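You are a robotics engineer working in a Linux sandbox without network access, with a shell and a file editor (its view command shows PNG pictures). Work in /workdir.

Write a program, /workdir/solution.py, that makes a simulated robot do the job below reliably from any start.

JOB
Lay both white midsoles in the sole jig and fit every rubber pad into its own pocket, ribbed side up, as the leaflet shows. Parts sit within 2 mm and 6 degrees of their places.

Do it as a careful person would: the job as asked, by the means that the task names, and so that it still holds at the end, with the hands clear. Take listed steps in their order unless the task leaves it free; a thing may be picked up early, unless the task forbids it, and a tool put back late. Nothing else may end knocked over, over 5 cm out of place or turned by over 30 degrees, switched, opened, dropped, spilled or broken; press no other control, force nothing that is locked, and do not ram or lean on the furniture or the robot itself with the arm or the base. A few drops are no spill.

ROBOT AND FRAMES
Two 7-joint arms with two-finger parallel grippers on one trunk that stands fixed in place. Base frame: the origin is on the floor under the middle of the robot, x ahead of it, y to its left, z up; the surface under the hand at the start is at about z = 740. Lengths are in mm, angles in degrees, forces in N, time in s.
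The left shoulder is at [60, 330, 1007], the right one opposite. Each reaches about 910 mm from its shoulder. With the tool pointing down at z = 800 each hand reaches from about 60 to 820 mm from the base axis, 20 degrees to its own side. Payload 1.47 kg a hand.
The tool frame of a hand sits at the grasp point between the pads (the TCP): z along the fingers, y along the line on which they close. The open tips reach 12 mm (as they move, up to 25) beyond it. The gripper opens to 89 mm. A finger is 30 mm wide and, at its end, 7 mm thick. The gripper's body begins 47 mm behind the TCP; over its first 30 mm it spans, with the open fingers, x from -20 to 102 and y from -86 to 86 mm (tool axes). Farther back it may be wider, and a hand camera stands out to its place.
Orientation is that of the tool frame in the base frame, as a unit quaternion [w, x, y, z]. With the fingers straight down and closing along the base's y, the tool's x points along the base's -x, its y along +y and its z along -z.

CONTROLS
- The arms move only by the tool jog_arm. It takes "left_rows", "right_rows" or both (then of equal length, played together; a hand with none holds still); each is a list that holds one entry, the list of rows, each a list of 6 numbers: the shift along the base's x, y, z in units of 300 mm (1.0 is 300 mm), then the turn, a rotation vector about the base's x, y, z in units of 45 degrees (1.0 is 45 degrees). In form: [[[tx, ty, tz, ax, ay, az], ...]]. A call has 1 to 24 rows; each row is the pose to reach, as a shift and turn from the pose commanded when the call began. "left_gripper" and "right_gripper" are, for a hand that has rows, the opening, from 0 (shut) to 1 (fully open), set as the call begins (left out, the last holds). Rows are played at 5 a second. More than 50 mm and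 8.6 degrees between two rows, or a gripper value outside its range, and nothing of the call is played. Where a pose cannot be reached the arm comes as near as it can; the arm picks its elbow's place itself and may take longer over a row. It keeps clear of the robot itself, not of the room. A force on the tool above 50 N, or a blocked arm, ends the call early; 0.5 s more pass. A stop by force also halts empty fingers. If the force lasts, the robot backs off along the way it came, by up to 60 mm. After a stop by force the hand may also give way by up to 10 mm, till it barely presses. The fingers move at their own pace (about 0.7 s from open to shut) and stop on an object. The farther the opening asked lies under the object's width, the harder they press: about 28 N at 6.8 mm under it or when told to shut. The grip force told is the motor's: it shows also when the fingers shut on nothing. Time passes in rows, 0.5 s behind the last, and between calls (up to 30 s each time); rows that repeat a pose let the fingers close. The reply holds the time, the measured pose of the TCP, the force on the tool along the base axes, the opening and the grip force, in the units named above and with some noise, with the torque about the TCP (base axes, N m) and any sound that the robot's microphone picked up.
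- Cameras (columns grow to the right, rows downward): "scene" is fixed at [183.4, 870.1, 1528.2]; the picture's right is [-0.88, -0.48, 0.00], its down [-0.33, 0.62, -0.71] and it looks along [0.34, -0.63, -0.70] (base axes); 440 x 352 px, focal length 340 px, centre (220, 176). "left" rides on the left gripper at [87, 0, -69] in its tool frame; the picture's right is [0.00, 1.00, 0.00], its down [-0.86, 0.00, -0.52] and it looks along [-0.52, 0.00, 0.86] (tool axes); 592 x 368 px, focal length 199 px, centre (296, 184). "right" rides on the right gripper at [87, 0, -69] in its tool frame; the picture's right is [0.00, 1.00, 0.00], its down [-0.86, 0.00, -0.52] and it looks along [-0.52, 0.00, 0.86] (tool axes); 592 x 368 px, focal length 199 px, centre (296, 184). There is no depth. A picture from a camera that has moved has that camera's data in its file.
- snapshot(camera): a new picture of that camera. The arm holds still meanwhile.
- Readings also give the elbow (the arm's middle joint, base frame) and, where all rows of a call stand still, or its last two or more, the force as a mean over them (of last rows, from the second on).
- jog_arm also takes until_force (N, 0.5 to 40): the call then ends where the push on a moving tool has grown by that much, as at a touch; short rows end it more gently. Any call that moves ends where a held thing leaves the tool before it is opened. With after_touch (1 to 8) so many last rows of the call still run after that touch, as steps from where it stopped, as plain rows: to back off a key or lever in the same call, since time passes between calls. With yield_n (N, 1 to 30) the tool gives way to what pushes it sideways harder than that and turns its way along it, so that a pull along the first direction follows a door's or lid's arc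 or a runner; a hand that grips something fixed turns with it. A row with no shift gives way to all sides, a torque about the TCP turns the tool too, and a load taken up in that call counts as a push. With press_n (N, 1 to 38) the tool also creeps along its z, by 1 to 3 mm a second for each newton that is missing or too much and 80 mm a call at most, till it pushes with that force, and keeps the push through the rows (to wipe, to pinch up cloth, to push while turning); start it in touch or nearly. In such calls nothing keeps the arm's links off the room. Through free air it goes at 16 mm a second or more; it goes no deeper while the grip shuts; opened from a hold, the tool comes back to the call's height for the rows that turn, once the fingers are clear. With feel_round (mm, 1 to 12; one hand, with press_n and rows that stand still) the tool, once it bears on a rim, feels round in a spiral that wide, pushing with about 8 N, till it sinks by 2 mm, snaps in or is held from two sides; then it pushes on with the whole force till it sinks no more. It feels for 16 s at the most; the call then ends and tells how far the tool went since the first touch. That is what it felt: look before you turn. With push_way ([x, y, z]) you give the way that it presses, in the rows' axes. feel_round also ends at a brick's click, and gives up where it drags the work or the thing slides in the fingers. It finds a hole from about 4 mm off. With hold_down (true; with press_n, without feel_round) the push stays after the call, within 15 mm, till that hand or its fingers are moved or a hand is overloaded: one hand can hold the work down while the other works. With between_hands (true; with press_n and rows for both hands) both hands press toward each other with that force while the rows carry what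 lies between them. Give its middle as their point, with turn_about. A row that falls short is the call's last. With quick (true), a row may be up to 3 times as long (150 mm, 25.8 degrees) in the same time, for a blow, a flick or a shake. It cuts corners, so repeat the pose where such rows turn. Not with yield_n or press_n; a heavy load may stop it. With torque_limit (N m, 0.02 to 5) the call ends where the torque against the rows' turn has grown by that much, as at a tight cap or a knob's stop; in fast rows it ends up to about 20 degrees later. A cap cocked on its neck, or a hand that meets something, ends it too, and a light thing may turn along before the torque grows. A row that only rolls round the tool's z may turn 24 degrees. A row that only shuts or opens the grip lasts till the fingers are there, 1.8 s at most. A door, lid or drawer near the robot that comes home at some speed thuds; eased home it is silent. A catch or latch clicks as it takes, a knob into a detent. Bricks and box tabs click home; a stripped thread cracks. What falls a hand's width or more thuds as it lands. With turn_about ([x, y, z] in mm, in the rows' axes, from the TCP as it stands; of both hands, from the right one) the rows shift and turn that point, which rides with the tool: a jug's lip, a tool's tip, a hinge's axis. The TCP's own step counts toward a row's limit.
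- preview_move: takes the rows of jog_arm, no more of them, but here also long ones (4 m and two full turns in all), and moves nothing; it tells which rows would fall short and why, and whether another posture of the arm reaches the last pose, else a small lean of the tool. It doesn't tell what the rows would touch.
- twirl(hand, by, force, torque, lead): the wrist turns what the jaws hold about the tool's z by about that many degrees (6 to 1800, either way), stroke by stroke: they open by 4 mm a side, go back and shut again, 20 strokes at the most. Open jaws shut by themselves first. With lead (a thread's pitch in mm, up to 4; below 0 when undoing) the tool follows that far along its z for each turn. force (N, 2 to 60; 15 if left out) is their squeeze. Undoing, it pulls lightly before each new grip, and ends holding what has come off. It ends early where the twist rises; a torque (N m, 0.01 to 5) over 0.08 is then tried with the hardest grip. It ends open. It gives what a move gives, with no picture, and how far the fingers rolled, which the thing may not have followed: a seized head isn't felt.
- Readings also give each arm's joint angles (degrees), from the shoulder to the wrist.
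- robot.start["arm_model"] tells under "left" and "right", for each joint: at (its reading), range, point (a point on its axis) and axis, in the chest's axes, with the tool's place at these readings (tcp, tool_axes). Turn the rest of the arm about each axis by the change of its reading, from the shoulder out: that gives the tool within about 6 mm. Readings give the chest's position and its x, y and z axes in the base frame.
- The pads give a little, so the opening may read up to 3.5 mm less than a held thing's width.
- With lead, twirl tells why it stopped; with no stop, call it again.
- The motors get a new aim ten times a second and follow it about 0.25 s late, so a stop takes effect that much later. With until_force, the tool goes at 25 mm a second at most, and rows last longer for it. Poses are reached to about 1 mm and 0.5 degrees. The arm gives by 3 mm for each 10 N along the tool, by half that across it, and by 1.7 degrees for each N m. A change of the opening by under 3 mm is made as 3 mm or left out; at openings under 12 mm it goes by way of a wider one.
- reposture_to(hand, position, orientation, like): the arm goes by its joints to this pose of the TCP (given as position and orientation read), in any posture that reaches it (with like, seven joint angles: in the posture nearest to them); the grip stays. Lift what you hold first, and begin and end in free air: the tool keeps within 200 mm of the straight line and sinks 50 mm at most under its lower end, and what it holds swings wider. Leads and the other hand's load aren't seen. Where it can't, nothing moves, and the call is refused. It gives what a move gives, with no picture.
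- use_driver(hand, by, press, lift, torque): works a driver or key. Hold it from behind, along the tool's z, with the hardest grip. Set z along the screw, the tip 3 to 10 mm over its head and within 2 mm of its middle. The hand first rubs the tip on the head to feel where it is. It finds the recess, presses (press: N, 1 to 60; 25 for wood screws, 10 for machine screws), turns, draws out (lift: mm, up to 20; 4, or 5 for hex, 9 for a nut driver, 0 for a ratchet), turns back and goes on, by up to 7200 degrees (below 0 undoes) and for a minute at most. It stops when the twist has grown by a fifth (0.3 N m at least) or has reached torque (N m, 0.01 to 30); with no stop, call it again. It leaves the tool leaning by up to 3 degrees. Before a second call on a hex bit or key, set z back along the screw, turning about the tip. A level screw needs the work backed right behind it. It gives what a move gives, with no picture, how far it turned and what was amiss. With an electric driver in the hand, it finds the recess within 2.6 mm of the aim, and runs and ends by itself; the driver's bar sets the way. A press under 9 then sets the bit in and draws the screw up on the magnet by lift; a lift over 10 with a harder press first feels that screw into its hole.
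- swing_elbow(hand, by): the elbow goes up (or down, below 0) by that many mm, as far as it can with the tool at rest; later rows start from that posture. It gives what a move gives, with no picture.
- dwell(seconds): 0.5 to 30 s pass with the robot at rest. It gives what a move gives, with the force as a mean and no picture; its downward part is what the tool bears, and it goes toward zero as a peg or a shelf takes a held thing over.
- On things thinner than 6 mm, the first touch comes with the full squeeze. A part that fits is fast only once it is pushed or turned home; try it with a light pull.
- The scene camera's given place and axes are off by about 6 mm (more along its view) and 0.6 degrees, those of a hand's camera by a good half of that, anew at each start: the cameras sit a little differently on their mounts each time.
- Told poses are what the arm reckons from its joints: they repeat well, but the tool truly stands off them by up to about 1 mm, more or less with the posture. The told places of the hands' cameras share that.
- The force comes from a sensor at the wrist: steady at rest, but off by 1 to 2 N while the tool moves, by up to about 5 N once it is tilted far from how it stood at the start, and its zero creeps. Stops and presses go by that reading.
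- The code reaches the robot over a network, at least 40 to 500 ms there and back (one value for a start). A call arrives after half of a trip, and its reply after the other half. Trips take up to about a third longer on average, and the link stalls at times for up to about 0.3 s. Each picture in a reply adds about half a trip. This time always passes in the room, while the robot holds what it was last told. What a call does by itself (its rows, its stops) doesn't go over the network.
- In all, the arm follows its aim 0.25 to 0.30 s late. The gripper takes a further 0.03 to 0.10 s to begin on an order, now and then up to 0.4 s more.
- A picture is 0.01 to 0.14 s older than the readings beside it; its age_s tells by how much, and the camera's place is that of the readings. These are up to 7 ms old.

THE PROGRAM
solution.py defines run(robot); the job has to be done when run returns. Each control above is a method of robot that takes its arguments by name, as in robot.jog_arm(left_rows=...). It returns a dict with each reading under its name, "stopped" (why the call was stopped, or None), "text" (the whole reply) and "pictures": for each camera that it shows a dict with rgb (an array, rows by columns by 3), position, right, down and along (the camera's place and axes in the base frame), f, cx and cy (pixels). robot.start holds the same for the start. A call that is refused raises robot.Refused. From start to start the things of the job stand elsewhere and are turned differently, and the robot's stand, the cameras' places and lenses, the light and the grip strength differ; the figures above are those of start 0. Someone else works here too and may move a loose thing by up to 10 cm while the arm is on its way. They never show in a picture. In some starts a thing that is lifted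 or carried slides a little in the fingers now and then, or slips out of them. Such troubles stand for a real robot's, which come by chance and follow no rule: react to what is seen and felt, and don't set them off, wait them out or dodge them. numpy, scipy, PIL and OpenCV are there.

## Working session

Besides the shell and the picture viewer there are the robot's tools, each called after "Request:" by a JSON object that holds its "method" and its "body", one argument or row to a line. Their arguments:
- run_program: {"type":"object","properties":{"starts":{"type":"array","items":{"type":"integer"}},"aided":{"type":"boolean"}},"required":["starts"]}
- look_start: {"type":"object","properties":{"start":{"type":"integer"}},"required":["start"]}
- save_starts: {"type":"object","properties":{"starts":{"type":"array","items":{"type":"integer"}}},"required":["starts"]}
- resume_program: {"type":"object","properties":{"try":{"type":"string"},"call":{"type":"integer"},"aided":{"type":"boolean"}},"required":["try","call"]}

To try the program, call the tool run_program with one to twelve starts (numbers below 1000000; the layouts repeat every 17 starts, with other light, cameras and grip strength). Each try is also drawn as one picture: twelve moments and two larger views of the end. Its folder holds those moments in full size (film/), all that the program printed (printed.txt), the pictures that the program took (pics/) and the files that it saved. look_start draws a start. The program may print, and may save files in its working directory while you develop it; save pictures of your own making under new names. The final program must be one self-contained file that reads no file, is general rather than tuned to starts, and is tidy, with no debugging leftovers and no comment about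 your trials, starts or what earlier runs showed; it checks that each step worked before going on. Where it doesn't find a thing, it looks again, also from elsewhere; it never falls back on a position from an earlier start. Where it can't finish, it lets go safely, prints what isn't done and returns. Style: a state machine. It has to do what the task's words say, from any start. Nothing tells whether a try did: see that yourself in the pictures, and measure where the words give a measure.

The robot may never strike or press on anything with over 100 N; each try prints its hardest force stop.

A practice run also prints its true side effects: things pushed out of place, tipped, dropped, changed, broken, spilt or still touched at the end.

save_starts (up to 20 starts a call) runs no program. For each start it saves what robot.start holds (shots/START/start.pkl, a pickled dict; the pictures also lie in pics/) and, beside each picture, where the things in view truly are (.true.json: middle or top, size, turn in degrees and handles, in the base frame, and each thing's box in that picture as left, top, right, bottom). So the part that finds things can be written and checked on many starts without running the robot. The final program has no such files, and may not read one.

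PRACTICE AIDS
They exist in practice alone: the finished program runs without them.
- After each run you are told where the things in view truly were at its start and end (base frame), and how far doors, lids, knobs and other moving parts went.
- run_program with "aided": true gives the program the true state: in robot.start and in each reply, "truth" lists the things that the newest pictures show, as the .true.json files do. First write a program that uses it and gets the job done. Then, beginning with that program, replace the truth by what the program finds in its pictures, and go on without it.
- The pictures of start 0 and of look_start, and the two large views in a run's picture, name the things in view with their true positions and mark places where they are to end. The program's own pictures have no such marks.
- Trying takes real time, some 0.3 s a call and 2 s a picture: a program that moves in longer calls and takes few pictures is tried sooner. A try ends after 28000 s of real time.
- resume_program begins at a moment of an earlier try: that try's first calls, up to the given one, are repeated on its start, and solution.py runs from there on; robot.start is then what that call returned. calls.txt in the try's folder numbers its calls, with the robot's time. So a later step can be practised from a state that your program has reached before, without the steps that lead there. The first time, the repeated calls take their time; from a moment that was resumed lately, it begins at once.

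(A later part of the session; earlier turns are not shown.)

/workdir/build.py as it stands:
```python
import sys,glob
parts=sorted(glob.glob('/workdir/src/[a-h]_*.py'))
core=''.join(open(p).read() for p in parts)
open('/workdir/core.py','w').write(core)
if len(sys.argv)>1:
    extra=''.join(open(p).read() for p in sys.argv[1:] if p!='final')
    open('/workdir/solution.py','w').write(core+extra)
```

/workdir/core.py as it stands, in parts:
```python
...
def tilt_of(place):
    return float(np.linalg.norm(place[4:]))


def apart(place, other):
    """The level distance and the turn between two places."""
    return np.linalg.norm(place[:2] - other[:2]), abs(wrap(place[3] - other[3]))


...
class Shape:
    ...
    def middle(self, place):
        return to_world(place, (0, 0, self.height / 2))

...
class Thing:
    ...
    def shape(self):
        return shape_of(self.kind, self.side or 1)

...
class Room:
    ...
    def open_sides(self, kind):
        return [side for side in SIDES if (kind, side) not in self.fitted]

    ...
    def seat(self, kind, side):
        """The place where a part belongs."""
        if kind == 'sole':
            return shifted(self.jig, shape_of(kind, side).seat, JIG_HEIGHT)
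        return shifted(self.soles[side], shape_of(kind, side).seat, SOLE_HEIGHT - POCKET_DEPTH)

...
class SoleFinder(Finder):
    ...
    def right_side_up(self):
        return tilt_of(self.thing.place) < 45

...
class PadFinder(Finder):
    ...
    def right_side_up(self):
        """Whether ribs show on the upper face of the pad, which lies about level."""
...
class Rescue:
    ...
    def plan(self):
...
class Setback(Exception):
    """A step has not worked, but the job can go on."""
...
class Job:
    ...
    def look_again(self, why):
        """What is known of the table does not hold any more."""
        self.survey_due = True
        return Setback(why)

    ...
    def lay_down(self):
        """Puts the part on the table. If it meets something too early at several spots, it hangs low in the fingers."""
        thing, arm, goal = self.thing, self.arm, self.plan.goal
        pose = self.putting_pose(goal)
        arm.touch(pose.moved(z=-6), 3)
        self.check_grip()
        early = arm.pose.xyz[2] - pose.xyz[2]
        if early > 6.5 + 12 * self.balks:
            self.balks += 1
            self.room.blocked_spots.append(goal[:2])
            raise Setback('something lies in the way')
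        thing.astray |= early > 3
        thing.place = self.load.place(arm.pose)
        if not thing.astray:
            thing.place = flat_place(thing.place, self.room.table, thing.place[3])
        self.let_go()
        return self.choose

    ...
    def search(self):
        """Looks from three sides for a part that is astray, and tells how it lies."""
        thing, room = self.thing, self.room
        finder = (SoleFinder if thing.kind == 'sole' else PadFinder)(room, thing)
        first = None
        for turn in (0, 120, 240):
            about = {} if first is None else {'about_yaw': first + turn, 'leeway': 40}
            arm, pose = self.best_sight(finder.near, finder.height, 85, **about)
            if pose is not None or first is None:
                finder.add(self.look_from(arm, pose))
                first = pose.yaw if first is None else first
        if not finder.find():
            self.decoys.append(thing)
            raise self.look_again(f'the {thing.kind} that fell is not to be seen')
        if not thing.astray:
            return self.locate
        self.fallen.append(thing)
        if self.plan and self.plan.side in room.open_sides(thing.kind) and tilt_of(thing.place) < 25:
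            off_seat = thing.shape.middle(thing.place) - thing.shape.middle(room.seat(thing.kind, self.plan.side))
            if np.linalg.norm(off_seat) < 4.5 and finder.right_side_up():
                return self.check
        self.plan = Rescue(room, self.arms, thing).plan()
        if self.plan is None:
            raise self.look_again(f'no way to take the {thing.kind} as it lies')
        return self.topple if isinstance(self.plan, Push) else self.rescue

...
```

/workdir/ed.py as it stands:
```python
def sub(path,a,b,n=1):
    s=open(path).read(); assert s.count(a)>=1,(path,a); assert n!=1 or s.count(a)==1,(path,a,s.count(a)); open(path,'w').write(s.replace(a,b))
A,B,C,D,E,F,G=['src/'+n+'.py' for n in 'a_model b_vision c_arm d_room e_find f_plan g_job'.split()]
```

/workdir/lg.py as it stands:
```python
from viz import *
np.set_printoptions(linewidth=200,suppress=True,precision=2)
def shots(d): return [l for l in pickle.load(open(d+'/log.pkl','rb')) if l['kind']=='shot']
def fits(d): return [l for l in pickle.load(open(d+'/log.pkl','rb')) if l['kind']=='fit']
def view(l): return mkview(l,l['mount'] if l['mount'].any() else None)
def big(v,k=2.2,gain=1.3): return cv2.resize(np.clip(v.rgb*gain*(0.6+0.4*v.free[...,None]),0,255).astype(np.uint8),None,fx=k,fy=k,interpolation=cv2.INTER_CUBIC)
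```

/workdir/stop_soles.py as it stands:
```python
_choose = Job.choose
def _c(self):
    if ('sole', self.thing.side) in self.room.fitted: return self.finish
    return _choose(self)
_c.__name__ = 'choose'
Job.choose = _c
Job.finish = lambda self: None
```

Request:
{"method": "resume_program", "body": {
  "try": "046_start2066",
  "call": 67,
  "aided": true
}}

```text
start 2066: the program ran to its end; ended at 1560 s after 516 calls; force stops 0; side effects: none; picture: runs/056_start2066/film.png
truly, at the start (base frame, mm): sole jig middle [590.0, -40.0, 753.0], turned -90.0 degrees; midsole middle [500.0, 165.0, 749.0], turned -89.0 degrees; heel pad middle [382.0, -54.0, 745.0], turned 137.0 degrees; arch plate middle [751.0, 392.0, 745.0], turned 56.0 degrees; inner ball pad middle [620.0, -305.0, 745.0], turned 174.0 degrees; outer ball pad middle [449.0, 308.0, 745.0], turned 49.0 degrees; flex pad middle [537.0, -397.0, 745.0], turned 38.0 degrees; toe pad middle [522.0, 274.0, 745.0], turned 104.0 degrees; midsole middle [586.0, -222.0, 749.0], turned -89.0 degrees; heel pad middle [920.0, -377.0, 745.0], turned 115.0 degrees; arch plate middle [433.0, -241.0, 745.0], turned -78.0 degrees; inner ball pad middle [640.0, 267.0, 745.0], turned -155.0 degrees; outer ball pad middle [801.0, -308.0, 745.0], turned -163.0 degrees; flex pad middle [381.0, 58.0, 745.0], turned 136.0 degrees; toe pad middle [407.0, -171.0, 745.0], turned -64.0 degrees; heel lift middle [500.0, 478.0, 743.0], turned -88.0 degrees
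truly, at the end (base frame, mm): sole jig middle [590.0, -40.0, 753.0], turned -90.0 degrees; midsole middle [500.0, 165.0, 749.0], turned -89.0 degrees; heel pad middle [382.0, -54.0, 745.0], turned 137.0 degrees; arch plate middle [751.0, 392.0, 745.0], turned 56.0 degrees; inner ball pad middle [620.0, -305.0, 745.0], turned 174.0 degrees; outer ball pad middle [449.0, 308.0, 745.0], turned 49.0 degrees; flex pad middle [537.0, -397.0, 745.0], turned 38.0 degrees; toe pad middle [522.0, 274.0, 745.0], turned 104.0 degrees; midsole middle [695.0, -243.0, 755.0], turned 4.0 degrees; heel pad middle [920.0, -377.0, 745.0], turned 115.0 degrees; arch plate middle [433.0, -241.0, 745.0], turned -78.0 degrees; inner ball pad middle [640.0, 267.0, 745.0], turned -155.0 degrees; outer ball pad middle [801.0, -308.0, 745.0], turned -163.0 degrees; flex pad middle [381.0, 58.0, 745.0], turned 136.0 degrees; toe pad middle [407.0, -171.0, 745.0], turned -64.0 degrees; heel lift middle [500.0, 478.0, 743.0], turned -88.0 degrees
 the way
[20] carry: the right  (stopped in row 16 (right hand): SLIP)
[29] found sole True astray True at [708.0, -253.0, 754.0] tilt 3 in 8s; truth
[47] found sole True astray True at [700.0, -248.0, 755.0] tilt 3 in 6s; truth
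[63] found sole True astray True at [699.0, -248.0, 755.0] tilt 3 in 8s; truth
[80] found sole True astray True at [699.0, -248.0, 754.0] tilt 4 in 9s; truth
[97] found sole True astray True at [700.0, -249.0, 755.0] tilt 3 in 9s; truth
[115] found sole True astray True at [699.0, -248.0, 755.0] tilt 3 in 7s; truth
[131] found sole True astray True at [699.0, -249.0, 755.0] tilt 3 in 9s; truth
[148] found sole True astray True at [698.0, -249.0, 754.0] tilt 3 in 8s; truth
[164] found sole True astray True at [700.0, -248.0, 754.0] tilt 4 in 9s; truth
[181] found sole True astray True at [700.0, -248.0, 755.0] tilt 3 in 9s; truth
[198] found sole True astray True at [698.0, -248.0, 754.0] tilt 3 in 8s; truth
[214] found sole True astray True at [701.0, -248.0, 754.0] tilt 3 in 9s; truth
[231] found sole True astray True at [699.0, -249.0, 755.0] tilt 4 in 7s; truth
[249] found sole True astray True at [699.0, -248.0, 755.0] tilt 3 in 9s; truth
[265] found sole True astray True at [700.0, -248.0, 755.0] tilt 3 in 8s; truth
[282] found sole True astray True at [698.0, -248.0, 755.0] tilt 3 in 9s; truth
[299] found sole True astray True at [699.0, -248.0, 754.0] tilt 3 in 8s; truth
[317] found sole True astray True at [699.0, -248.0, 754.0] tilt 3 in 9s; truth
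[335] found sole True astray True at [700.0, -248.0, 755.0] tilt 4 in 9s; truth
[351] found sole True astray True at [700.0, -248.0, 755.0] tilt 3 in 9s; truth
[368] found sole True astray True at [699.0, -248.0, 755.0] tilt 3 in 9s; truth
[386] found sole True astray True at [700.0, -248.0, 755.0] tilt 4 in 9s; truth
[404] found sole True astray True at [699.0, -248.0, 755.0] tilt 4 in 9s; truth
[422] found sole True astray True at [698.0, -248.0, 755.0] tilt 3 in 10s; truth
[440] found sole True astray True at [700.0, -248.0, 755.0] tilt 3 in 9s; truth
[458] found sole True astray True at [699.0, -248.0, 754.0] tilt 3 in 9s; truth
[476] found sole True astray True at [699.0, -248.0, 754.0] tilt 3 in 9s; truth
[492] found sole True astray True at [699.0, -249.0, 755.0] tilt 3 in 9s; truth
[509] found sole True astray True at [698.0, -248.0, 755.0] tilt 3 in 8s; truth
[514] carry: the right  (stopped in row 3 (right hand): SLIP)
[516] Giving up: too many goes at one kind of part
```

```bash
cd /workdir && cut -c1-220 runs/056_start2066/full.txt | grep -v STOPTEXT | sed -n 1,60p
```

```text
[0 t=139] choose table 740.02 jig [536.6, -7.5, 740.0, 270.3] leaflet [772.5, 23.0, 740.0, -87.5] [('sole', 1.0, [501.0, 163.0]), ('sole', 1.0, [575.0, -101.0]), ('arch', 1.0, [436.0, -238.0]), ('arch', 1.0, [749.0, 395.
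[0 t=139] search 
     keys ['stopped', 'text', 'taken', 'truth', 'pictures']
found sole True astray True at [595.0, -167.0, 761.0] tilt 22 in 8s; truth ([-1.0, -1.0, 1.0], 23)
[8 t=154] rescue sole -1 at [595.2, -163.6, 753.1, 268.4, 2.3, 22.3] right line 0 w 54.1 flip 0 pitch 0 depth 12.0 -> None [600.0, -187.5, 740.0, 265.9, 0.0, 0.0]
     touch [576.6, -179.1, 799.6] f [-0.2, -0.4, 0.6] w 80.0 NONE
     touch [576.5, -179.0, 775.6] f [-0.1, -0.4, 0.6] w 80.0 NONE
[12 t=176] carry 
[14 t=180] lay_down 
     touch [582.7, -192.5, 795.8] f [-0.4, 0.0, -0.2] w 54.4 NONE
     touch [582.6, -191.7, 778.5] f [-0.5, -0.2, 0.5] w 54.4 
lay_down: something lies in the way
[16 t=188] recover 
[18 t=190] carry 
     STOP jog_arm stopped in row 16 (right hand): the held thing left the tool; the commanded pose is now the measured one
carry: the right hand stopped on its way (stopped in row 16 (right hand): the held thing left the tool; the commanded pose is now the measured one)
[20 t=195] recover 
[22 t=197] choose 
[22 t=197] search 
found sole True astray True at [708.0, -253.0, 754.0] tilt 3 in 8s; truth ([0.0, -0.0, 1.0], 3)
[29 t=210] rescue sole -1 at [707.6, -252.4, 745.2, 1.0, 3.3, 0.3] right line -1 w 75.6 flip 0 pitch 0 depth 22.0 -> None [700.0, -247.5, 746.1, 1.5, 3.3, 0.3]
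     touch [708.5, -241.1, 770.0] f [-0.3, -0.2, 0.1] w 88.8 NONE
     touch [708.6, -240.9, 764.1] f [-0.4, -0.4, 0.1] w 88.8 NONE
[34 t=234] carry 
[36 t=236] lay_down 
     touch [700.7, -235.7, 781.6] f [-0.5, -0.1, -0.1] w 74.8 NONE
     touch [701.4, -235.5, 764.8] f [-0.3, -0.4, 0.7] w 74.8 
[40 t=247] choose 
[40 t=247] search 
found sole True astray True at [700.0, -248.0, 755.0] tilt 3 in 6s; truth ([0.0, 0.0, 0.0], 3)
[47 t=260] rescue sole -1 at [699.8, -247.5, 745.9, 1.5, 3.5, -0.1] right line 172 w 77.3 flip 0 pitch 0 depth 22.0 -> None [700.0, -247.5, 746.4, 1.5, 3.5, -0.1]
     touch [697.1, -236.0, 768.1] f [-0.2, -0.2, 0.3] w 88.8 NONE
     touch [697.4, -236.1, 763.9] f [-0.4, -0.4, 0.5] w 88.8 NONE
[51 t=278] carry 
[53 t=280] lay_down 
     touch [696.8, -236.3, 780.1] f [-0.3, -0.2, -0.4] w 75.2 NONE
     touch [697.5, -236.5, 764.0] f [0.1, -0.3, 0.3] w 75.2 
[57 t=291] choose 
[57 t=291] search 
found sole True astray True at [699.0, -248.0, 755.0] tilt 3 in 8s; truth ([0.0, 0.0, 0.0], 3)
[63 t=302] rescue sole -1 at [698.8, -247.9, 745.7, 1.8, 3.4, -0.0] right line 172 w 77.3 flip 0 pitch 0 depth 22.0 -> None [700.0, -247.5, 746.2, 1.8, 3.4, -0.0]
     touch [696.4, -236.0, 768.7] f [-0.2, -0.6, 0.3] w 88.8 NONE
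     touch [696.2, -236.3, 764.1] f [-0.2, -0.2, 0.2] w 88.8 NONE
[68 t=327] carry 
[70 t=330] lay_down 
     touch [697.2, -235.7, 781.1] f [-0.1, -0.2, -0.1] w 75.6 NONE
     touch [697.6, -235.2, 764.4] f [-0.3, -0.4, 0.8] w 75.6 
[74 t=340] choose 
[74 t=340] search 
found sole True astray True at [699.0, -248.0, 754.0] tilt 4 in 9s; truth ([0.0, -0.0, 1.0], 3)
[80 t=351] rescue sole -1 at [698.8, -247.3, 745.4, 2.0, 3.5, 0.3] right line -2 w 76.0 flip 0 pitch 0 depth 22.0 -> None [700.0, -247.5, 746.5, 2.0, 3.5, 0.3]
     touch [698.7, -236.6, 769.0] f [-0.1, -0.1, 0.2] w 88.4 NONE
     touch [698.9, -236.3, 764.6] f [-0.2, -0.3, 0.3] w 88.4 NONE
[84 t=371] carry 
[86 t=374] lay_down 
     touch [700.1, -236.9, 781.6] f [0.1, -0.4, -0.1] w 74.8 NONE
     touch [700.6, -236.7, 764.6] f [-0.3, -0.3, 0.5] w 74.8 
[90 t=384] choose 
[90 t=384] search 
found sole True astray True at [700.0, -249.0, 755.0] tilt 3 in 9s; truth ([-1.0, -0.0, 0.0], 3)
```

View /workdir/runs/056_start2066/film.png

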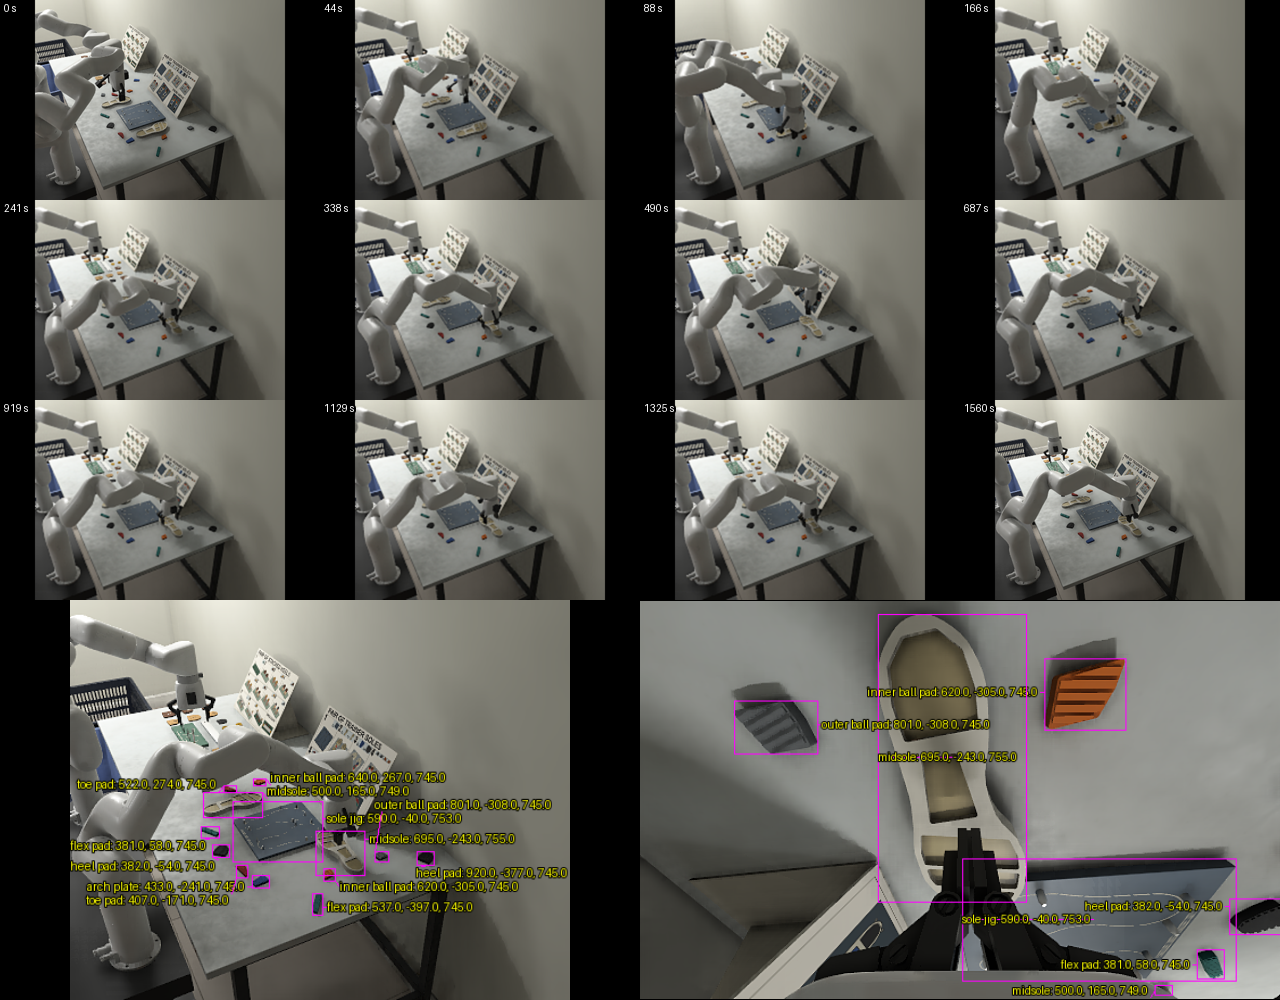

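```bash
cd /workdir && sed -n '/^class PadFinder/,$p' src/e_find.py
```

```text
class PadFinder(Finder):
    height = 150

    def __init__(self, room, thing):
        super().__init__(room, thing)
        self.shape, self.random = shape_of(thing.kind), np.random.default_rng(0)
        self.sheet.z = blur(self.relief, 4) + 8
        self.floor = cv2.erode(self.relief, np.ones((3, 3))) - 0.5
        self.patches, self.row_sums, self.edges = [], [], []

    def add(self, view):
        """Takes in a picture, and moves `near` to where a patch of the pad's colour shows best in all so far."""
        super().add(view)
        likeness, points = self.likeness(view), self.sheet.points()
        self.patches.append(cv2.remap(likeness, view.project(points).astype(np.float32), None, cv2.INTER_LINEAR))
        mean = np.mean(self.patches, 0)
        _, most, _, (column, row) = cv2.minMaxLoc(blur(mean, 4) - 0.5 * (blur(mean, 16) + 1))
        if most > -0.2:
            self.near = points[row, column]
        sums = np.cumsum(likeness, 1)
        self.row_sums.append(sums - sums[:, [int(np.clip(view.project(self.near)[0], 0, sums.shape[1] - 1))]])
        self.edges.append(sharp_edges(view))

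    def likeness(self, view):
        """For each pixel: 1 where it has the pad's colour, -1 where not, 0 where that cannot be told."""
        kind, (colours, valid) = self.thing.kind, view.from_above(self.sheet, 75)
        table = np.percentile(colours[valid & (self.relief < self.room.table + 1)], 65, axis=0)
        share = blur(view.rgb + 1, 0.8) / table
        cells, shaded = colour_cells(share, kind), np.zeros(view.free.shape, bool)
        if kind == 'outer':
            off = [np.ptp(np.log(share / colour), axis=2) for colour in (COLOURS[kind], PLATE_COLOUR, SOLE_COLOUR)]
            grey = (np.argmin(off, 0) == 0) & (off[0] < 0.25)
            cells, shaded = grey & (np.abs(share.mean(2) - 0.5) < 0.17), grey & (share.mean(2) < 0.5)
        cells = cv2.morphologyEx(cells.astype(np.float32), cv2.MORPH_OPEN, np.ones((3, 3)))
        return np.clip(6 * (blur(cells, 1.2) - 0.2), shaded - np.float32(1), 1) * view.free

    def rate(self, middles, axes):
        """Rates many poses at once by the colour within their silhouettes and the edges along them, less a fine for
        sinking into things. Also tells how well the worse of colour and edges bears each pose out (0 to 1)."""
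        rim, normals = along_outline(self.shape.outline, 3)
        around, up = middles[:, None] + rim @ axes[:, :, :2].transpose(0, 2, 1), axes[:, None, :, 2] * PAD_HEIGHT
        area = inside = length = along = 0
        for view, sums, edges in zip(self.views, self.row_sums, self.edges):
            eyes = np.einsum('nj,njk->nk', view.eye - middles, axes)
            facing = eyes[:, :2] @ normals.T > (rim * normals).sum(1)
            corners = view.project(around + np.where(facing == (eyes[:, 2:] > 0), -0.47, 0.47)[..., None] * up)
            steps = np.roll(corners, -1, 1) - corners
            pixels = (corners + steps / 2).astype(np.float32)
            right, down = np.moveaxis(steps, 2, 0) * np.sign((pixels[..., 0] * steps[..., 1]).sum(1, keepdims=True))
            across = cv2.remap(edges, pixels, None, cv2.INTER_LINEAR)
            area += (pixels[..., 0] * down).sum(1)
            inside += (cv2.remap(sums, pixels - np.float32((0.5, 0)), None, cv2.INTER_LINEAR) * down).sum(1)
            length += np.hypot(right, down).sum(1)
            along += np.abs(across[..., 0] * down - across[..., 1] * right).sum(1)
        skin = np.hstack([around - up / 2, around + up / 2, (around + middles[:, None] - up)[:, ::2] / 2])
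        sunk = np.clip(self.sheet.values(self.floor, skin) - skin[..., 2], 0, 5).mean(1)
        return inside + 8 * along - 0.7 * sunk * area, np.minimum((1 + inside / area) / 2, along / length)

    def improve(self, middles, axes, freedom, kept, worth=1.0):
        """Takes the best of many poses and improves them by ever smaller random steps: (score, quality, place)."""
        brood, best = 30, np.argsort(-self.rate(middles, axes)[0])[:kept]
        for step in np.geomspace(3, 0.3, 30):
            noise = self.random.normal(size=(kept * brood, 6)) * step * freedom
            noise[::brood] = 0
            middles = np.repeat(middles[best], brood, 0) + noise[:, :3]
            axes = Rotation.from_rotvec(4 * noise[:, 3:], degrees=True).as_matrix() @ np.repeat(axes[best], brood, 0)
            score, quality = self.rate(middles, axes)
            best = score.reshape(kept, brood).argmax(1) + brood * np.arange(kept)
        top = score.argmax()
        return worth * score[top], quality[top], self.shape.place_around(middles[top], axes[top])

    def fit(self):
        """How well the pad is found, and its place. Poses in which it rests on the table are preferred."""
        count, rests, spread = 4000, resting_poses(self.shape), self.shape.radius / 4
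        middles = self.near + self.random.normal(size=(count, 3)) * (spread, spread, 6)
        yaws = Rotation.from_rotvec(self.random.uniform(0, 2 * np.pi, (count, 1)) * (0, 0, 1)).as_matrix()
        tilts = self.random.normal(size=(count, 3)) * (1, 1, 0) * self.random.choice((0.1, 0.4, 1.0), (count, 1))
        spots, level = middles[::4, :2], (1, 1, 0, 0, 0, 1)
        fits = [self.improve(at_height(spots, self.room.table + height), yaws[::4] @ axes, level, 5)
                for axes, height in rests]
        fits += [self.improve(middles, Rotation.from_rotvec(tilts).as_matrix() @ yaws @ axes, 1, 24, worth=0.9)
                 for axes, _ in rests[:2]]
        return max(fits, key=lambda fit: fit[0])[1:]

    def right_side_up(self):
        """Whether ribs show on the upper face of the pad, which lies about level."""
        thing, strengths = self.thing, []
        for view in self.views:
            sheet, grooves, _ = grooves_on(view, thing.kind, thing.place)
            face = np.zeros(grooves.shape, np.uint8)
            fill(face, sheet.cells(thing.shape.footprint(thing.place)), 1)
            face = cv2.erode(face, np.ones((9, 9)))
            strengths.append(rib_direction(grooves, sheet.points()[..., :2] - thing.place[:2], face)[1])
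        return max(strengths) > RIBS_SHOW / 2

    def find(self):
        thing, (quality, place) = self.thing, self.fit()
        if quality < 0.52:
            return False
        believed, thing.place, thing.side = attitude(thing.place)[:, 2], place, self.shape.side
        if not self.lies_level():
            if attitude(place)[:, 2] @ believed < 0:
                thing.read_as_overturned()
        elif self.right_side_up():
            thing.astray = False
        else:
            thing.read_as_overturned()
        return True


def pocket_filled(view, kind, side, sole):
    """Whether a pocket shows its pad's colour rather than its own."""
    def colour(place, points):
        colours, valid = view.sample(view.project(to_world(place, points))[None])
        return np.log(np.median(colours[valid] if valid.any() else colours[0], 0))

    pad = shape_of(kind, side)
    inside = colour(sole, at_height(pad.seat + 0.6 * along_outline(pad.outline, 2)[0], SOLE_HEIGHT + 3))
    white = colour(sole, at_height(along_outline(grown(shape_of('sole', side).outline, -2.3), 3)[0], SOLE_HEIGHT))
    share = inside - white + np.log(SOLE_COLOUR)
    own, empty = (np.ptp(gap) + 0.15 * abs(gap.mean()) for gap in share - np.log([COLOURS[kind], POCKET_COLOUR]))
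    return own < empty


def fit_jig_rim(view, near):
    """The jig's place by its rim, seen from above in a colour in which the table and shadows on it look alike."""
    jig = shape_of('jig')
    around = to_world(near, at_height(along_outline(grown(jig.outline, 20), 10)[0], 0))
    table = np.median(view.sample(view.project(around)[None])[0][0], 0)
    rim = jig.rim._replace(channel=2 * table.mean() * (RED - 0.95 * BLUE) / table)
    return fit_edges([view], [rim], near, (3, 3, 0, 2, 0, 0), (4, 2, 1.5))


def calibrate_mount(views, places, table):
    """How a camera sits on its mount, from pictures of the jig taken with the wrist turned different ways.

    Returns the mount, the jig's place and the typical gap in pixels that is left.
    """
    shape, views = shape_of('jig'), [copy(view) for view in views]
    traces = [view.trace(shape.lines.values(), place, 1.5) for view, place in zip(views, places)]

    def gaps(guess):
        jig, parts = flat_place(guess[6:], table, guess[8]), []
        for view, (points, pixels, across, weight, *_) in zip(views, traces):
            view.eye, view.axes = view.camera(guess[:6])
            parts.append(((view.project(to_world(jig, points)) - pixels) * across).sum(1) * np.sqrt(weight))
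        return np.concatenate([*parts, guess[:6] / (2, 2, 4, 0.4, 0.4, 0.4)])

    result = least_squares(gaps, np.r_[np.zeros(6), places[0][:2], places[0][3]], loss='soft_l1', f_scale=0.7)
    return result.x[:6], flat_place(result.x[6:], table, result.x[8]), float(np.median(np.abs(result.fun)))
```

```bash
cd /workdir && cat > e3.py <<'EOF'
from ed import *
sub(G, """            self.room.blocked_spots.append(goal[:2])
            raise Setback('something lies in the way')
""", """            self.room.blocked_spots.append(goal[:2])
            raise self.look_again('something lies in the way')
""")
sub(G, """        if self.plan and self.plan.side in room.open_sides(thing.kind) and tilt_of(thing.place) < 25:
            off_seat = thing.shape.middle(thing.place) - thing.shape.middle(room.seat(thing.kind, self.plan.side))
            if np.linalg.norm(off_seat) < 4.5 and finder.right_side_up():
                return self.check
""", """        if self.plan and tilt_of(thing.place) < 25:
            _, goal, side = self.plan
            if side is None and apart(thing.place, goal)[0] < 15:
                room.blocked_spots.append(goal[:2])
                self.plan = None
                raise self.look_again(f'the {thing.kind} has been put down on something')
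            if side in room.open_sides(thing.kind):
                off_seat = thing.shape.middle(thing.place) - thing.shape.middle(room.seat(thing.kind, side))
                if np.linalg.norm(off_seat) < 4.5 and finder.right_side_up():
                    return self.check
""")
EOF
python e3.py; python res.py 047_start2066 88 "j.thing.place=flat_place(j.arm.pose.xyz,room.table,j.thing.place[3]); j.lose()" stop_soles.py
```

```text
(no output)
```

Request:
{"method": "resume_program", "body": {
  "try": "046_start2066",
  "call": 67,
  "aided": true
}}

```text
start 2066: the program ran to its end; ended at 450 s after 118 calls; force stops 0; side effects: none; picture: runs/057_start2066/film.png
truly, at the start (base frame, mm): sole jig middle [590.0, -40.0, 753.0], turned -90.0 degrees; midsole middle [500.0, 165.0, 749.0], turned -89.0 degrees; heel pad middle [382.0, -54.0, 745.0], turned 137.0 degrees; arch plate middle [751.0, 392.0, 745.0], turned 56.0 degrees; inner ball pad middle [620.0, -305.0, 745.0], turned 174.0 degrees; outer ball pad middle [449.0, 308.0, 745.0], turned 49.0 degrees; flex pad middle [537.0, -397.0, 745.0], turned 38.0 degrees; toe pad middle [522.0, 274.0, 745.0], turned 104.0 degrees; midsole middle [586.0, -222.0, 749.0], turned -89.0 degrees; heel pad middle [920.0, -377.0, 745.0], turned 115.0 degrees; arch plate middle [433.0, -241.0, 745.0], turned -78.0 degrees; inner ball pad middle [640.0, 267.0, 745.0], turned -155.0 degrees; outer ball pad middle [801.0, -308.0, 745.0], turned -163.0 degrees; flex pad middle [381.0, 58.0, 745.0], turned 136.0 degrees; toe pad middle [407.0, -171.0, 745.0], turned -64.0 degrees; heel lift middle [500.0, 478.0, 743.0], turned -88.0 degrees
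truly, at the end (base frame, mm): sole jig middle [590.0, -40.0, 753.0], turned -90.0 degrees; midsole middle [500.0, 165.0, 749.0], turned -89.0 degrees; heel pad middle [382.0, -54.0, 745.0], turned 137.0 degrees; arch plate middle [751.0, 392.0, 745.0], turned 56.0 degrees; inner ball pad middle [620.0, -305.0, 745.0], turned 174.0 degrees; outer ball pad middle [449.0, 308.0, 745.0], turned 49.0 degrees; flex pad middle [537.0, -397.0, 745.0], turned 38.0 degrees; toe pad middle [522.0, 274.0, 745.0], turned 104.0 degrees; midsole middle [592.0, -95.0, 761.0], turned -90.0 degrees; heel pad middle [920.0, -377.0, 745.0], turned 115.0 degrees; arch plate middle [433.0, -241.0, 745.0], turned -78.0 degrees; inner ball pad middle [640.0, 267.0, 745.0], turned -155.0 degrees; outer ball pad middle [801.0, -308.0, 745.0], turned -163.0 degrees; flex pad middle [381.0, 58.0, 745.0], turned 136.0 degrees; toe pad middle [407.0, -171.0, 745.0], turned -64.0 degrees; heel lift middle [500.0, 478.0, 743.0], turned -88.0 degrees
[8] found sole True astray True at [595.0, -167.0, 762.0] tilt 22 in 9s; truth
[16] lay_down: something lies in the way
[50] found sole True astray True at [700.0, -247.0, 755.0] tilt 3 in 10s; truth
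[50] search: the sole has been put down on something
[81] found sole True astray True at [700.0, -247.0, 754.0] tilt 3 in 9s; truth
[98] found sole True astray False at [420.0, -328.0, 749.0] tilt 0 in 9s; truth
```

```bash
cd /workdir && python res.py 031_start32 127 "j.thing.place=flat_place(j.arm.pose.xyz,room.table,j.thing.place[3]); j.lose()" stop_soles.py
```

```text
(no output)
```

Request:
{"method": "resume_program", "body": {
  "try": "031_start32",
  "call": 127,
  "aided": true
}}

```text
start 32: the program ran to its end; ended at 383 s after 50 calls; force stops 0; side effects: none; picture: runs/058_start32/film.png
truly, at the start (base frame, mm): sole jig middle [590.0, 60.0, 753.0], turned -90.0 degrees; midsole middle [557.0, 248.0, 749.0], turned -95.0 degrees; heel pad middle [648.0, 354.0, 745.0], turned 38.0 degrees; arch plate middle [342.0, 341.0, 745.0], turned 69.0 degrees; inner ball pad middle [599.0, -240.0, 745.0], turned -62.0 degrees; outer ball pad middle [665.0, 456.0, 745.0], turned 64.0 degrees; flex pad middle [649.0, -315.0, 745.0], turned 14.0 degrees; toe pad middle [514.0, 357.0, 745.0], turned 40.0 degrees; midsole middle [598.0, -136.0, 749.0], turned -82.0 degrees; heel pad middle [805.0, -278.0, 745.0], turned -45.0 degrees; arch plate middle [503.0, -228.0, 745.0], turned -75.0 degrees; inner ball pad middle [720.0, 392.0, 745.0], turned -152.0 degrees; outer ball pad middle [459.0, -326.0, 745.0], turned 24.0 degrees; flex pad middle [540.0, 438.0, 745.0], turned 91.0 degrees; toe pad middle [358.0, -15.0, 745.0], turned -8.0 degrees
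truly, at the end (base frame, mm): sole jig middle [522.0, 71.0, 753.0], turned -89.0 degrees; midsole middle [524.0, 126.0, 761.0], turned -89.0 degrees; heel pad middle [648.0, 354.0, 745.0], turned 38.0 degrees; arch plate middle [342.0, 341.0, 745.0], turned 69.0 degrees; inner ball pad middle [599.0, -240.0, 745.0], turned -62.0 degrees; outer ball pad middle [665.0, 456.0, 745.0], turned 64.0 degrees; flex pad middle [649.0, -315.0, 745.0], turned 14.0 degrees; toe pad middle [514.0, 357.0, 745.0], turned 40.0 degrees; midsole middle [525.0, 17.0, 761.0], turned -89.0 degrees; heel pad middle [805.0, -278.0, 745.0], turned -45.0 degrees; arch plate middle [503.0, -228.0, 745.0], turned -75.0 degrees; inner ball pad middle [720.0, 392.0, 745.0], turned -152.0 degrees; outer ball pad middle [459.0, -326.0, 745.0], turned 24.0 degrees; flex pad middle [540.0, 438.0, 745.0], turned 91.0 degrees; toe pad middle [358.0, -15.0, 745.0], turned -8.0 degrees; leaflet middle [840.0, 104.0, 873.0], turned -94.0 degrees
[8] found sole True astray True at [547.0, -53.0, 763.0] tilt 25 in 9s; truth
[28] found sole True astray False at [543.0, -108.0, 749.0] tilt 0 in 8s; truth
```

```bash
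cd /workdir && python build.py final && cp solution.py bak/final_059.py && awk 'length>120' solution.py | wc -l; wc -l solution.py; python -m pyflakes solution.py 2>&1 | head; cat src/b_vision.py; sed -n '1,/^class Finder/p' src/e_find.py
```

```text
0
2193 solution.py
python3.13: No module named pyflakes

# ---------------------------------------------------------------- seeing

Fit = namedtuple('Fit', 'place quality count misfit')
# Points of a model, the pixels where they were found, the pixel normals, how clear each is, pixels per mm, polarity.
Trace = namedtuple('Trace', 'points pixels across weight scale rise')


def fill(mask, polygon, value):
    cv2.fillPoly(mask, [np.round(np.clip(polygon, -2e4, 2e4) * 16).astype(np.int32)], value, cv2.LINE_8, 4)


def blur(image, sigma):
    return cv2.GaussianBlur(image, (0, 0), sigma)


class Sheet:
    """A level square raster in the base frame; columns run along x, rows along y."""

    def __init__(self, centre, half, z, cell):
        self.cell, self.z, self.size = cell, z, 2 * int(half / cell) + 1
        self.origin = np.asarray(centre[:2], float) - cell * (self.size // 2)

    def points(self):
        x, y = np.meshgrid(*(start + self.cell * np.arange(self.size) for start in self.origin))
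        return np.dstack([x, y, np.full_like(x, self.z)])

    def cells(self, xy):
        return (np.asarray(xy) - self.origin) / self.cell

    def xy(self, column, row):
        return self.origin + self.cell * np.array([column, row], float)

    def values(self, raster, points):
        cells = np.clip(np.round(self.cells(points[..., :2])), 0, self.size - 1).astype(int)
        return raster[cells[..., 1], cells[..., 0]]


class View:
    """A picture with its camera, corrected for how the camera sits on its mount."""

    def __init__(self, picture, told, mount):
        self.rgb = picture['rgb'].astype(np.float32)
        self.free = np.ones(self.rgb.shape[:2], np.uint8)
        self.focal, self.middle = picture['f'], np.array([picture['cx'], picture['cy']]) - 0.5
        self.told = told
        self.eye, self.axes = self.camera(mount)

    def camera(self, mount):
        eye, axes = self.told
        return eye + mount[:3] @ axes, rotation(mount[3:]) @ axes

    def local(self, points):
        return (points - self.eye) @ self.axes.T

    def project(self, points):
        local = self.local(points)
        return self.middle + self.focal * local[..., :2] / np.maximum(local[..., 2:], 1.0)

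    def hide(self, solid, margin=2):
        """Marks what a convex solid covers as not to be used."""
        cover = np.zeros_like(self.free)
        fill(cover, hull_of(self.project(solid)), 1)
        self.free = self.free & (cv2.dilate(cover, np.ones((2 * margin + 1,) * 2, np.uint8)) == 0)

    def sample(self, pixels):
        grid = np.clip(pixels, -9, 9999).astype(np.float32)
        values = cv2.remap(self.rgb, grid, None, cv2.INTER_CUBIC, borderMode=cv2.BORDER_REPLICATE)
        return np.maximum(values, 1.0), cv2.remap(self.free, grid, None, cv2.INTER_NEAREST) > 0

    def from_above(self, sheet, slant=62):
        """The picture laid onto a level sheet, and where it is valid."""
        points = sheet.points()
        values, valid = self.sample(self.project(points))
        radius = (self.eye[2] - sheet.z) * np.tan(np.radians(slant))
        return values, valid & (np.linalg.norm(points[..., :2] - self.eye[:2], axis=2) < radius)

    def trace(self, edges, place, reach):
        """Looks for edges within reach of where they should be."""
        return Trace(*map(np.concatenate, zip(*(self._trace(edge, place, reach) for edge in edges))))

    def _trace(self, edge, place, reach):
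        normals = at_height(edge.normals, 0) @ attitude(place).T
        facing = ((self.eye - to_world(place, at_height(edge.points, edge.z))) * normals).sum(1) > 0
        points = at_height(edge.points, np.where(facing, edge.foot, edge.z))
        world = to_world(place, points)
        pixels = self.project(world)
        tangent = self.project(world + np.cross(attitude(place)[:, 2], normals) * 0.2) - pixels
        across = tangent[:, ::-1] * (1, -1) / (np.linalg.norm(tangent, axis=1)[:, None] + 1e-9)
        scale = ((self.project(world + normals * 0.2) - pixels) * across).sum(1) / 0.2
        across, scale = across * np.sign(scale)[:, None], np.abs(scale)
        limit = np.clip(reach * scale, 1.2, 20)
        steps = np.arange(-np.ceil(limit.max()) - 4, np.ceil(limit.max()) + 4.1, 0.25)
        colours, valid = self.sample(pixels[:, None] + steps[:, None] * across[:, None])
        values = colours @ edge.channel / colours.mean((1, 2))[:, None]
        rise = np.full(len(points), {'rise': 1.0, 'fall': -1.0}.get(edge.look, 0.0))
        if rise.any():
            answer = gaussian_filter1d(values, 3.0, order=1) * 8 * rise[:, None]
        else:
            sigma = 4 * np.clip(0.6 * np.median(scale), 0.8, 2)
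            answer = gaussian_filter1d(values, sigma, order=2) * sigma ** 2 * (2 if edge.look == 'dark' else -2)
        spread = np.abs(steps) / limit[:, None]
        best = np.where(spread <= 1, answer * (1 - 0.4 * spread ** 2), -9).argmax(1)
        before, peak, after = (answer[np.arange(len(best)), best + k] for k in (-1, 0, 1))
        bend = np.maximum(2 * peak - before - after, 1e-9)
        offset = steps[best] + 0.25 * np.clip((after - before) / (2 * bend), -1, 1)
        seen = (valid | (np.abs(steps) > np.minimum(limit, 3)[:, None] + 1)).all(1) & valid[np.arange(len(best)), best]
        weight = np.clip((peak - 0.015) / 0.05, 0, 1)
        return [part[seen] for part in (points, pixels + offset[:, None] * across, across, weight, scale, rise)]


def fit_edges(views, edges, start, spread, reaches, turn=0.0):
    """Moves a model from start until its edges meet those in the pictures.

    spread is the doubt in each number of the place, with x and y turned by `turn`. Blur makes dark things look a
    little larger or smaller; that swell, in pixels, is found along with the place.
    """
    ways = np.diag(np.maximum([*spread, 0.4], 1e-4))
    ways[:2, :2] = turned(ways[:2, :2], turn)
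    first, steps = np.r_[start, 0.0], np.zeros(7)

    def gaps(found, at):
        return np.concatenate([((view.project(to_world(at[:6], trace.points)) - trace.pixels) * trace.across).sum(1)
                               + at[6] * trace.rise for view, trace in zip(views, found)])

    for reach in (*reaches, None):
        guess = first + steps @ ways
        found = [view.trace(edges, guess[:6], reach or 2.2) for view in views]
        weight, scale = np.concatenate([(trace.weight, trace.scale) for trace in found], 1)
        if weight.sum() < 12:
            return Fit(guess[:6], 0.0, len(weight), 9.0)
        for _ in range(3 if reach else 0):
            guess = first + steps @ ways
            gap = gaps(found, guess)
            slope = np.column_stack([(gaps(found, guess + 0.01 * way) - gap) / 0.01 for way in ways])
            trust = weight / (1 + (gap / np.maximum(0.3 * reach * scale, 0.4)) ** 2) * 100 / weight.sum()
            stiffness = slope.T @ (slope * trust[:, None]) + np.eye(7)
            steps = steps - np.linalg.solve(stiffness, slope.T @ (trust * gap) + steps)
    gap = np.abs(gaps(found, guess)) / np.maximum(scale, 1.3)
    return Fit(guess[:6], float(np.mean((gap < 0.6) & (weight > 0.3))), len(gap),
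               float(np.average(np.minimum(gap, 1.2) ** 2, weights=weight)))


def band_pass(image, valid, fine, coarse):
    mask = valid.astype(np.float32)
    return mask * (blur(image * mask, fine) / (blur(mask, fine) + 1e-6)
                   - blur(image * mask, coarse) / (blur(mask, coarse) + 1e-6))


@lru_cache(maxsize=None)
def pattern(shape, cell, coarse):
    """How a part looks from above after band_pass, and the area that counts; drawn four times finer."""
    sheet = Sheet((0, 0), shape.radius + 4 * coarse, 0, cell / 4)
    image, area = np.zeros((2, sheet.size, sheet.size), np.float32)
    for polygon, shade in shape.shades:
        fill(image, sheet.cells(polygon), shade)
    fill(area, sheet.cells(shape.outline), 1)
    area = cv2.dilate(area, cv2.getStructuringElement(cv2.MORPH_ELLIPSE, (2 * int(1.2 * coarse / sheet.cell) + 1,) * 2))
    return (blur(image, 3.5) - blur(image, coarse / sheet.cell)) * area, area


def match(image, valid, shape, sheet, yaws, coarse):
    """Slides and turns a part's pattern over an image on the sheet: (score, place) for each yaw, the best first."""
    image = np.clip(band_pass(image.astype(np.float32), valid, 0.7, coarse / sheet.cell), -0.25, 0.25)
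    fine, area = pattern(shape, sheet.cell, coarse)
    half, flags = int((shape.radius + 1.5 * coarse) / sheet.cell), cv2.INTER_LINEAR | cv2.WARP_INVERSE_MAP
    results = []
    for yaw in yaws:
        c, s = 4 * heading(yaw)
        warp = np.array([[c, s, len(fine) // 2 - half * (c + s)], [-s, c, len(fine) // 2 - half * (c - s)]])
        kernel, support = (cv2.warpAffine(part, warp, (2 * half + 1,) * 2, flags=flags) for part in (fine, area))
        energy = cv2.filter2D(image ** 2 + 1e-4, -1, support, borderType=cv2.BORDER_CONSTANT)
        score = cv2.filter2D(image, -1, kernel, borderType=cv2.BORDER_CONSTANT)
        score /= np.sqrt(np.maximum(energy, 1e-4 * support.sum()) * (kernel ** 2).sum())
        _, best, _, cell = cv2.minMaxLoc(score)
        results.append((best, flat_place(sheet.xy(*cell), sheet.z - shape.height, yaw)))
    return sorted(results, key=lambda result: -result[0])

# ---------------------------------------------------------------- finding things

RIBS_SHOW = 0.015  # the least strength of a pattern of ribs


def find_leaflet(views, table):
    """The middle of the leaflet's front edge, found by the dark pictures on its sheet."""
    sheet = np.array(list(product(np.arange(-200.0, 201, 13), np.arange(8.0, 240, 11))))
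    ink = np.max([depth_inside(patch, sheet) for patch in LEAFLET_PATCHES], 0).clip(-3, 3)
    c, s = heading(LEAFLET_LEAN)
    model = np.column_stack([sheet[:, 0], sheet[:, 1] * c, sheet[:, 1] * s])

    def scores(view, corners, yaw):
        points = at_height(corners, table)[:, None] + model @ rotation((0, 0, yaw)).T
        colours, valid = view.sample(view.project(points))
        count, dark = valid.sum(1, keepdims=True) + 1e-6, -np.log(colours[..., 0])
        a, b = ((part - (part * valid).sum(1, keepdims=True) / count) * valid for part in (dark, ink))
        return (a * b).sum(1) / np.sqrt(((a * a).sum(1) + 1) * ((b * b).sum(1) + 1)) * np.sqrt(count[:, 0] / len(ink))

    centre, score = np.array([790.0, 0.0, -90.0]), 0.0
    for spans, steps in (((170, 400, 30), (20, 20, 6)), ((24, 24, 6), (6, 6, 2)), ((6, 6, 2), (1.5, 1.5, 0.5))):
        xs, ys, yaws = (np.arange(c - span, c + span + 0.1, step) for c, span, step in zip(centre, spans, steps))
        corners = np.array(list(product(xs, ys)))
        grid = np.array([np.sort([scores(view, corners, yaw) for view in views], 0)[-2:].mean(0) for yaw in yaws])
        turn, corner = np.unravel_index(grid.argmax(), grid.shape)
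        centre, score = np.r_[corners[corner], yaws[turn]], grid.max()
    return flat_place(centre, table, centre[2]), score


def sheet_before(view, z, cell, half=420):
    """The stretch of table that a camera has well in view."""
    return Sheet(view.eye[:2] + 0.5 * view.axes[2, :2] * (view.eye[2] - z), half, z, cell)


def match_part(view, shape, sheet, yaws):
    """Roughly where the jig or a midsole is on a sheet."""
    colours, valid = view.from_above(sheet)
    channel, coarse = (BLUE, 5.0) if shape.kind == 'sole' else (RED, 7.0)
    return match(np.log(colours @ channel), valid, shape, sheet, yaws, coarse)[0][1]


def find_part(view, shape, sheet, yaws, edges=None):
    """The best fit of the jig or of a midsole that lies level on a sheet."""
    reaches = (4, 2.5, 1.5) if shape.kind == 'sole' else (9, 5, 3, 2)
    start = match_part(view, shape, sheet, yaws)
    return fit_edges([view], edges or shape.edges, start, (8, 8, 4, 4, 0.6, 0.6), reaches)


def share_of_table(view, sheet, taken=()):
    """Each cell's colour as a share of the colour of the bare table around it, and where that is known."""
    colours, valid = view.from_above(sheet)
    bare = valid.astype(np.float32)
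    for outline in taken:
        fill(bare, sheet.cells(grown(outline, 5)), 0)
    small = (sheet.size // 4,) * 2
    logs, bare = (cv2.resize(part, small, interpolation=cv2.INTER_AREA) for part in (np.log(colours), bare))
    weight = bare = (bare > 0.99).astype(np.float32)
    typical = np.median(logs[bare >= bare.max()], 0)
    for sigma in (50, 35, 22):
        sigma /= 4 * sheet.cell
        table = (blur(logs * weight[..., None], sigma) + 1e-3 * typical) / (blur(weight, sigma)[..., None] + 1e-3)
        gap = logs - table
        weight = bare * (0.01 + ((gap.mean(2) > -0.12) & (np.ptp(gap, axis=2) < 0.2))).astype(np.float32)
    return colours / np.exp(cv2.resize(table, (sheet.size,) * 2)), valid


def colour_cells(share, kind):
    """Where the colour is that of this kind of pad."""
    def split(colour):
        return np.log(colour.mean(-1)), colour / colour.mean(-1, keepdims=True)

    (light, tint), (own_light, own_tint) = split(share), split(np.array(COLOURS[kind]))
    off = np.linalg.norm(tint - own_tint, axis=-1)
    if kind == 'outer':
        return (off < 0.1) & (np.abs(light - own_light + 0.04) < 0.28)
    if kind == 'heel':
        return (off < 0.2) & (light < own_light + 0.45)
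    rival = np.min([np.linalg.norm(tint - split(np.array(other))[1], axis=-1) for other in COLOURS.values()], 0)
    return (off < 0.36) & (off <= rival) & (np.abs(light - own_light) < 0.7)


def pad_blobs(view, sheet, taken, kinds=COLOURS):
    """Patches of a pad's colour and size: (kind, xy, score)."""
    share, valid = share_of_table(view, sheet, taken)
    share = blur(share, 1.8 / sheet.cell)
    bare = (np.abs(np.log(share)).max(2) < 0.33) & valid
    blobs = []
    for kind in kinds:
        cells = cv2.morphologyEx((colour_cells(share, kind) & valid).astype(np.uint8), cv2.MORPH_OPEN, np.ones((4, 4)))
        count, labels, stats, middles = cv2.connectedComponentsWithStats(cells)
        area = cv2.contourArea(shape_of(kind).outline.astype(np.float32)) / sheet.cell ** 2
        for label in range(1, count):
            size = np.log(stats[label, cv2.CC_STAT_AREA] / area) - 0.1
            if abs(size) < 0.9:
                away = cv2.distanceTransform((labels != label).astype(np.uint8), cv2.DIST_L2, 3) * sheet.cell
                alone = bare[(away > 7) & (away < 14)].mean()
                blobs.append((kind, sheet.xy(*middles[label]), np.exp(-size ** 2) * (0.2 + 0.8 * alone ** 2)))
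    return blobs


def gather_pads(blobs, table):
    """Joins the sightings from several views. What truly lies on the table is seen at one spot from everywhere."""
    things = []
    for kind, xy, score in sorted(blobs, key=lambda blob: -blob[2]):
        same = [thing for thing in things if thing.kind == kind and np.linalg.norm(thing.place[:2] - xy) < 22]
        if same:
            gap = xy - same[0].place[:2]
            score *= np.exp(-(gap @ gap) / 20 ** 2)
            same[0].place[:2] += gap * score / (same[0].score + score)
            same[0].score += score
        else:
            things.append(Thing(kind, flat_place(xy, table, 0), score=score))
    return things


def rib_direction(grooves, offsets, where=1):
    """The yaw (up to half a turn) of the ribs around the middle of a sheet, and how strongly they show."""
    window = where * np.exp(-(offsets ** 2).sum(2) / (2 * 9.0 ** 2))
    shade = ((grooves - np.average(grooves, weights=window)) * window / window.sum()).ravel()
    yaws = np.arange(0.0, 180, 2)
    phases = offsets.reshape(-1, 2) @ np.array([heading(yaw + 90) for yaw in yaws]).T / GROOVE_PITCH
    strength = np.abs(shade @ np.exp(2j * np.pi * phases))
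    return yaws[strength.argmax()], strength.max()


def grooves_on(view, kind, place):
    """The thin dark lines on top of a pad that lies level about there: a sheet, their depth, and where it is valid."""
    sheet = Sheet(place, shape_of(kind).radius + 12, place[2] + PAD_HEIGHT, 0.7)
    colours, valid = view.from_above(sheet)
    image = blur(np.log(colours @ shape_of(kind).vivid), 0.7).astype(np.float32)
    filled = cv2.morphologyEx(image, cv2.MORPH_CLOSE, cv2.getStructuringElement(cv2.MORPH_ELLIPSE, (7, 7)))
    return sheet, valid * (image - filled), valid


def identify_pad(view, kind, near):
    """Which of the pair lies there, and how: the readings (side, fit), the best first, and how its ribs show."""
    sheet, grooves, valid = grooves_on(view, kind, near)
    yaw, ribs = rib_direction(grooves, sheet.points()[..., :2] - near[:2])
    readings = []
    for side in SIDES if kind not in ALIKE else (1,):
        shape = shape_of(kind, side)
        for _, place in match(grooves, valid, shape, sheet, (yaw, yaw - 180), 3.0):
            by_outline = fit_edges([view], [shape.rim], np.r_[near[:2], place[2:]], (6, 6, 0, 1, 0, 0), (8, 5, 3)).place
            shifts = ((0, 0), (-2, 0), (2, 0), (0, -GROOVE_PITCH), (0, GROOVE_PITCH))
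            fits = [fit_edges([view], [shape.rim, shape.ribs], start, (3, 3, 0, 4, 0, 0), (2, 1.5, 1))
                    for start in (by_outline, *(shifted(place, shift, 0) for shift in shifts))]
            readings.append((side, min(fits, key=lambda fit: fit.misfit)))
    return sorted(readings, key=lambda reading: reading[1].misfit), ribs


class Finder:
```

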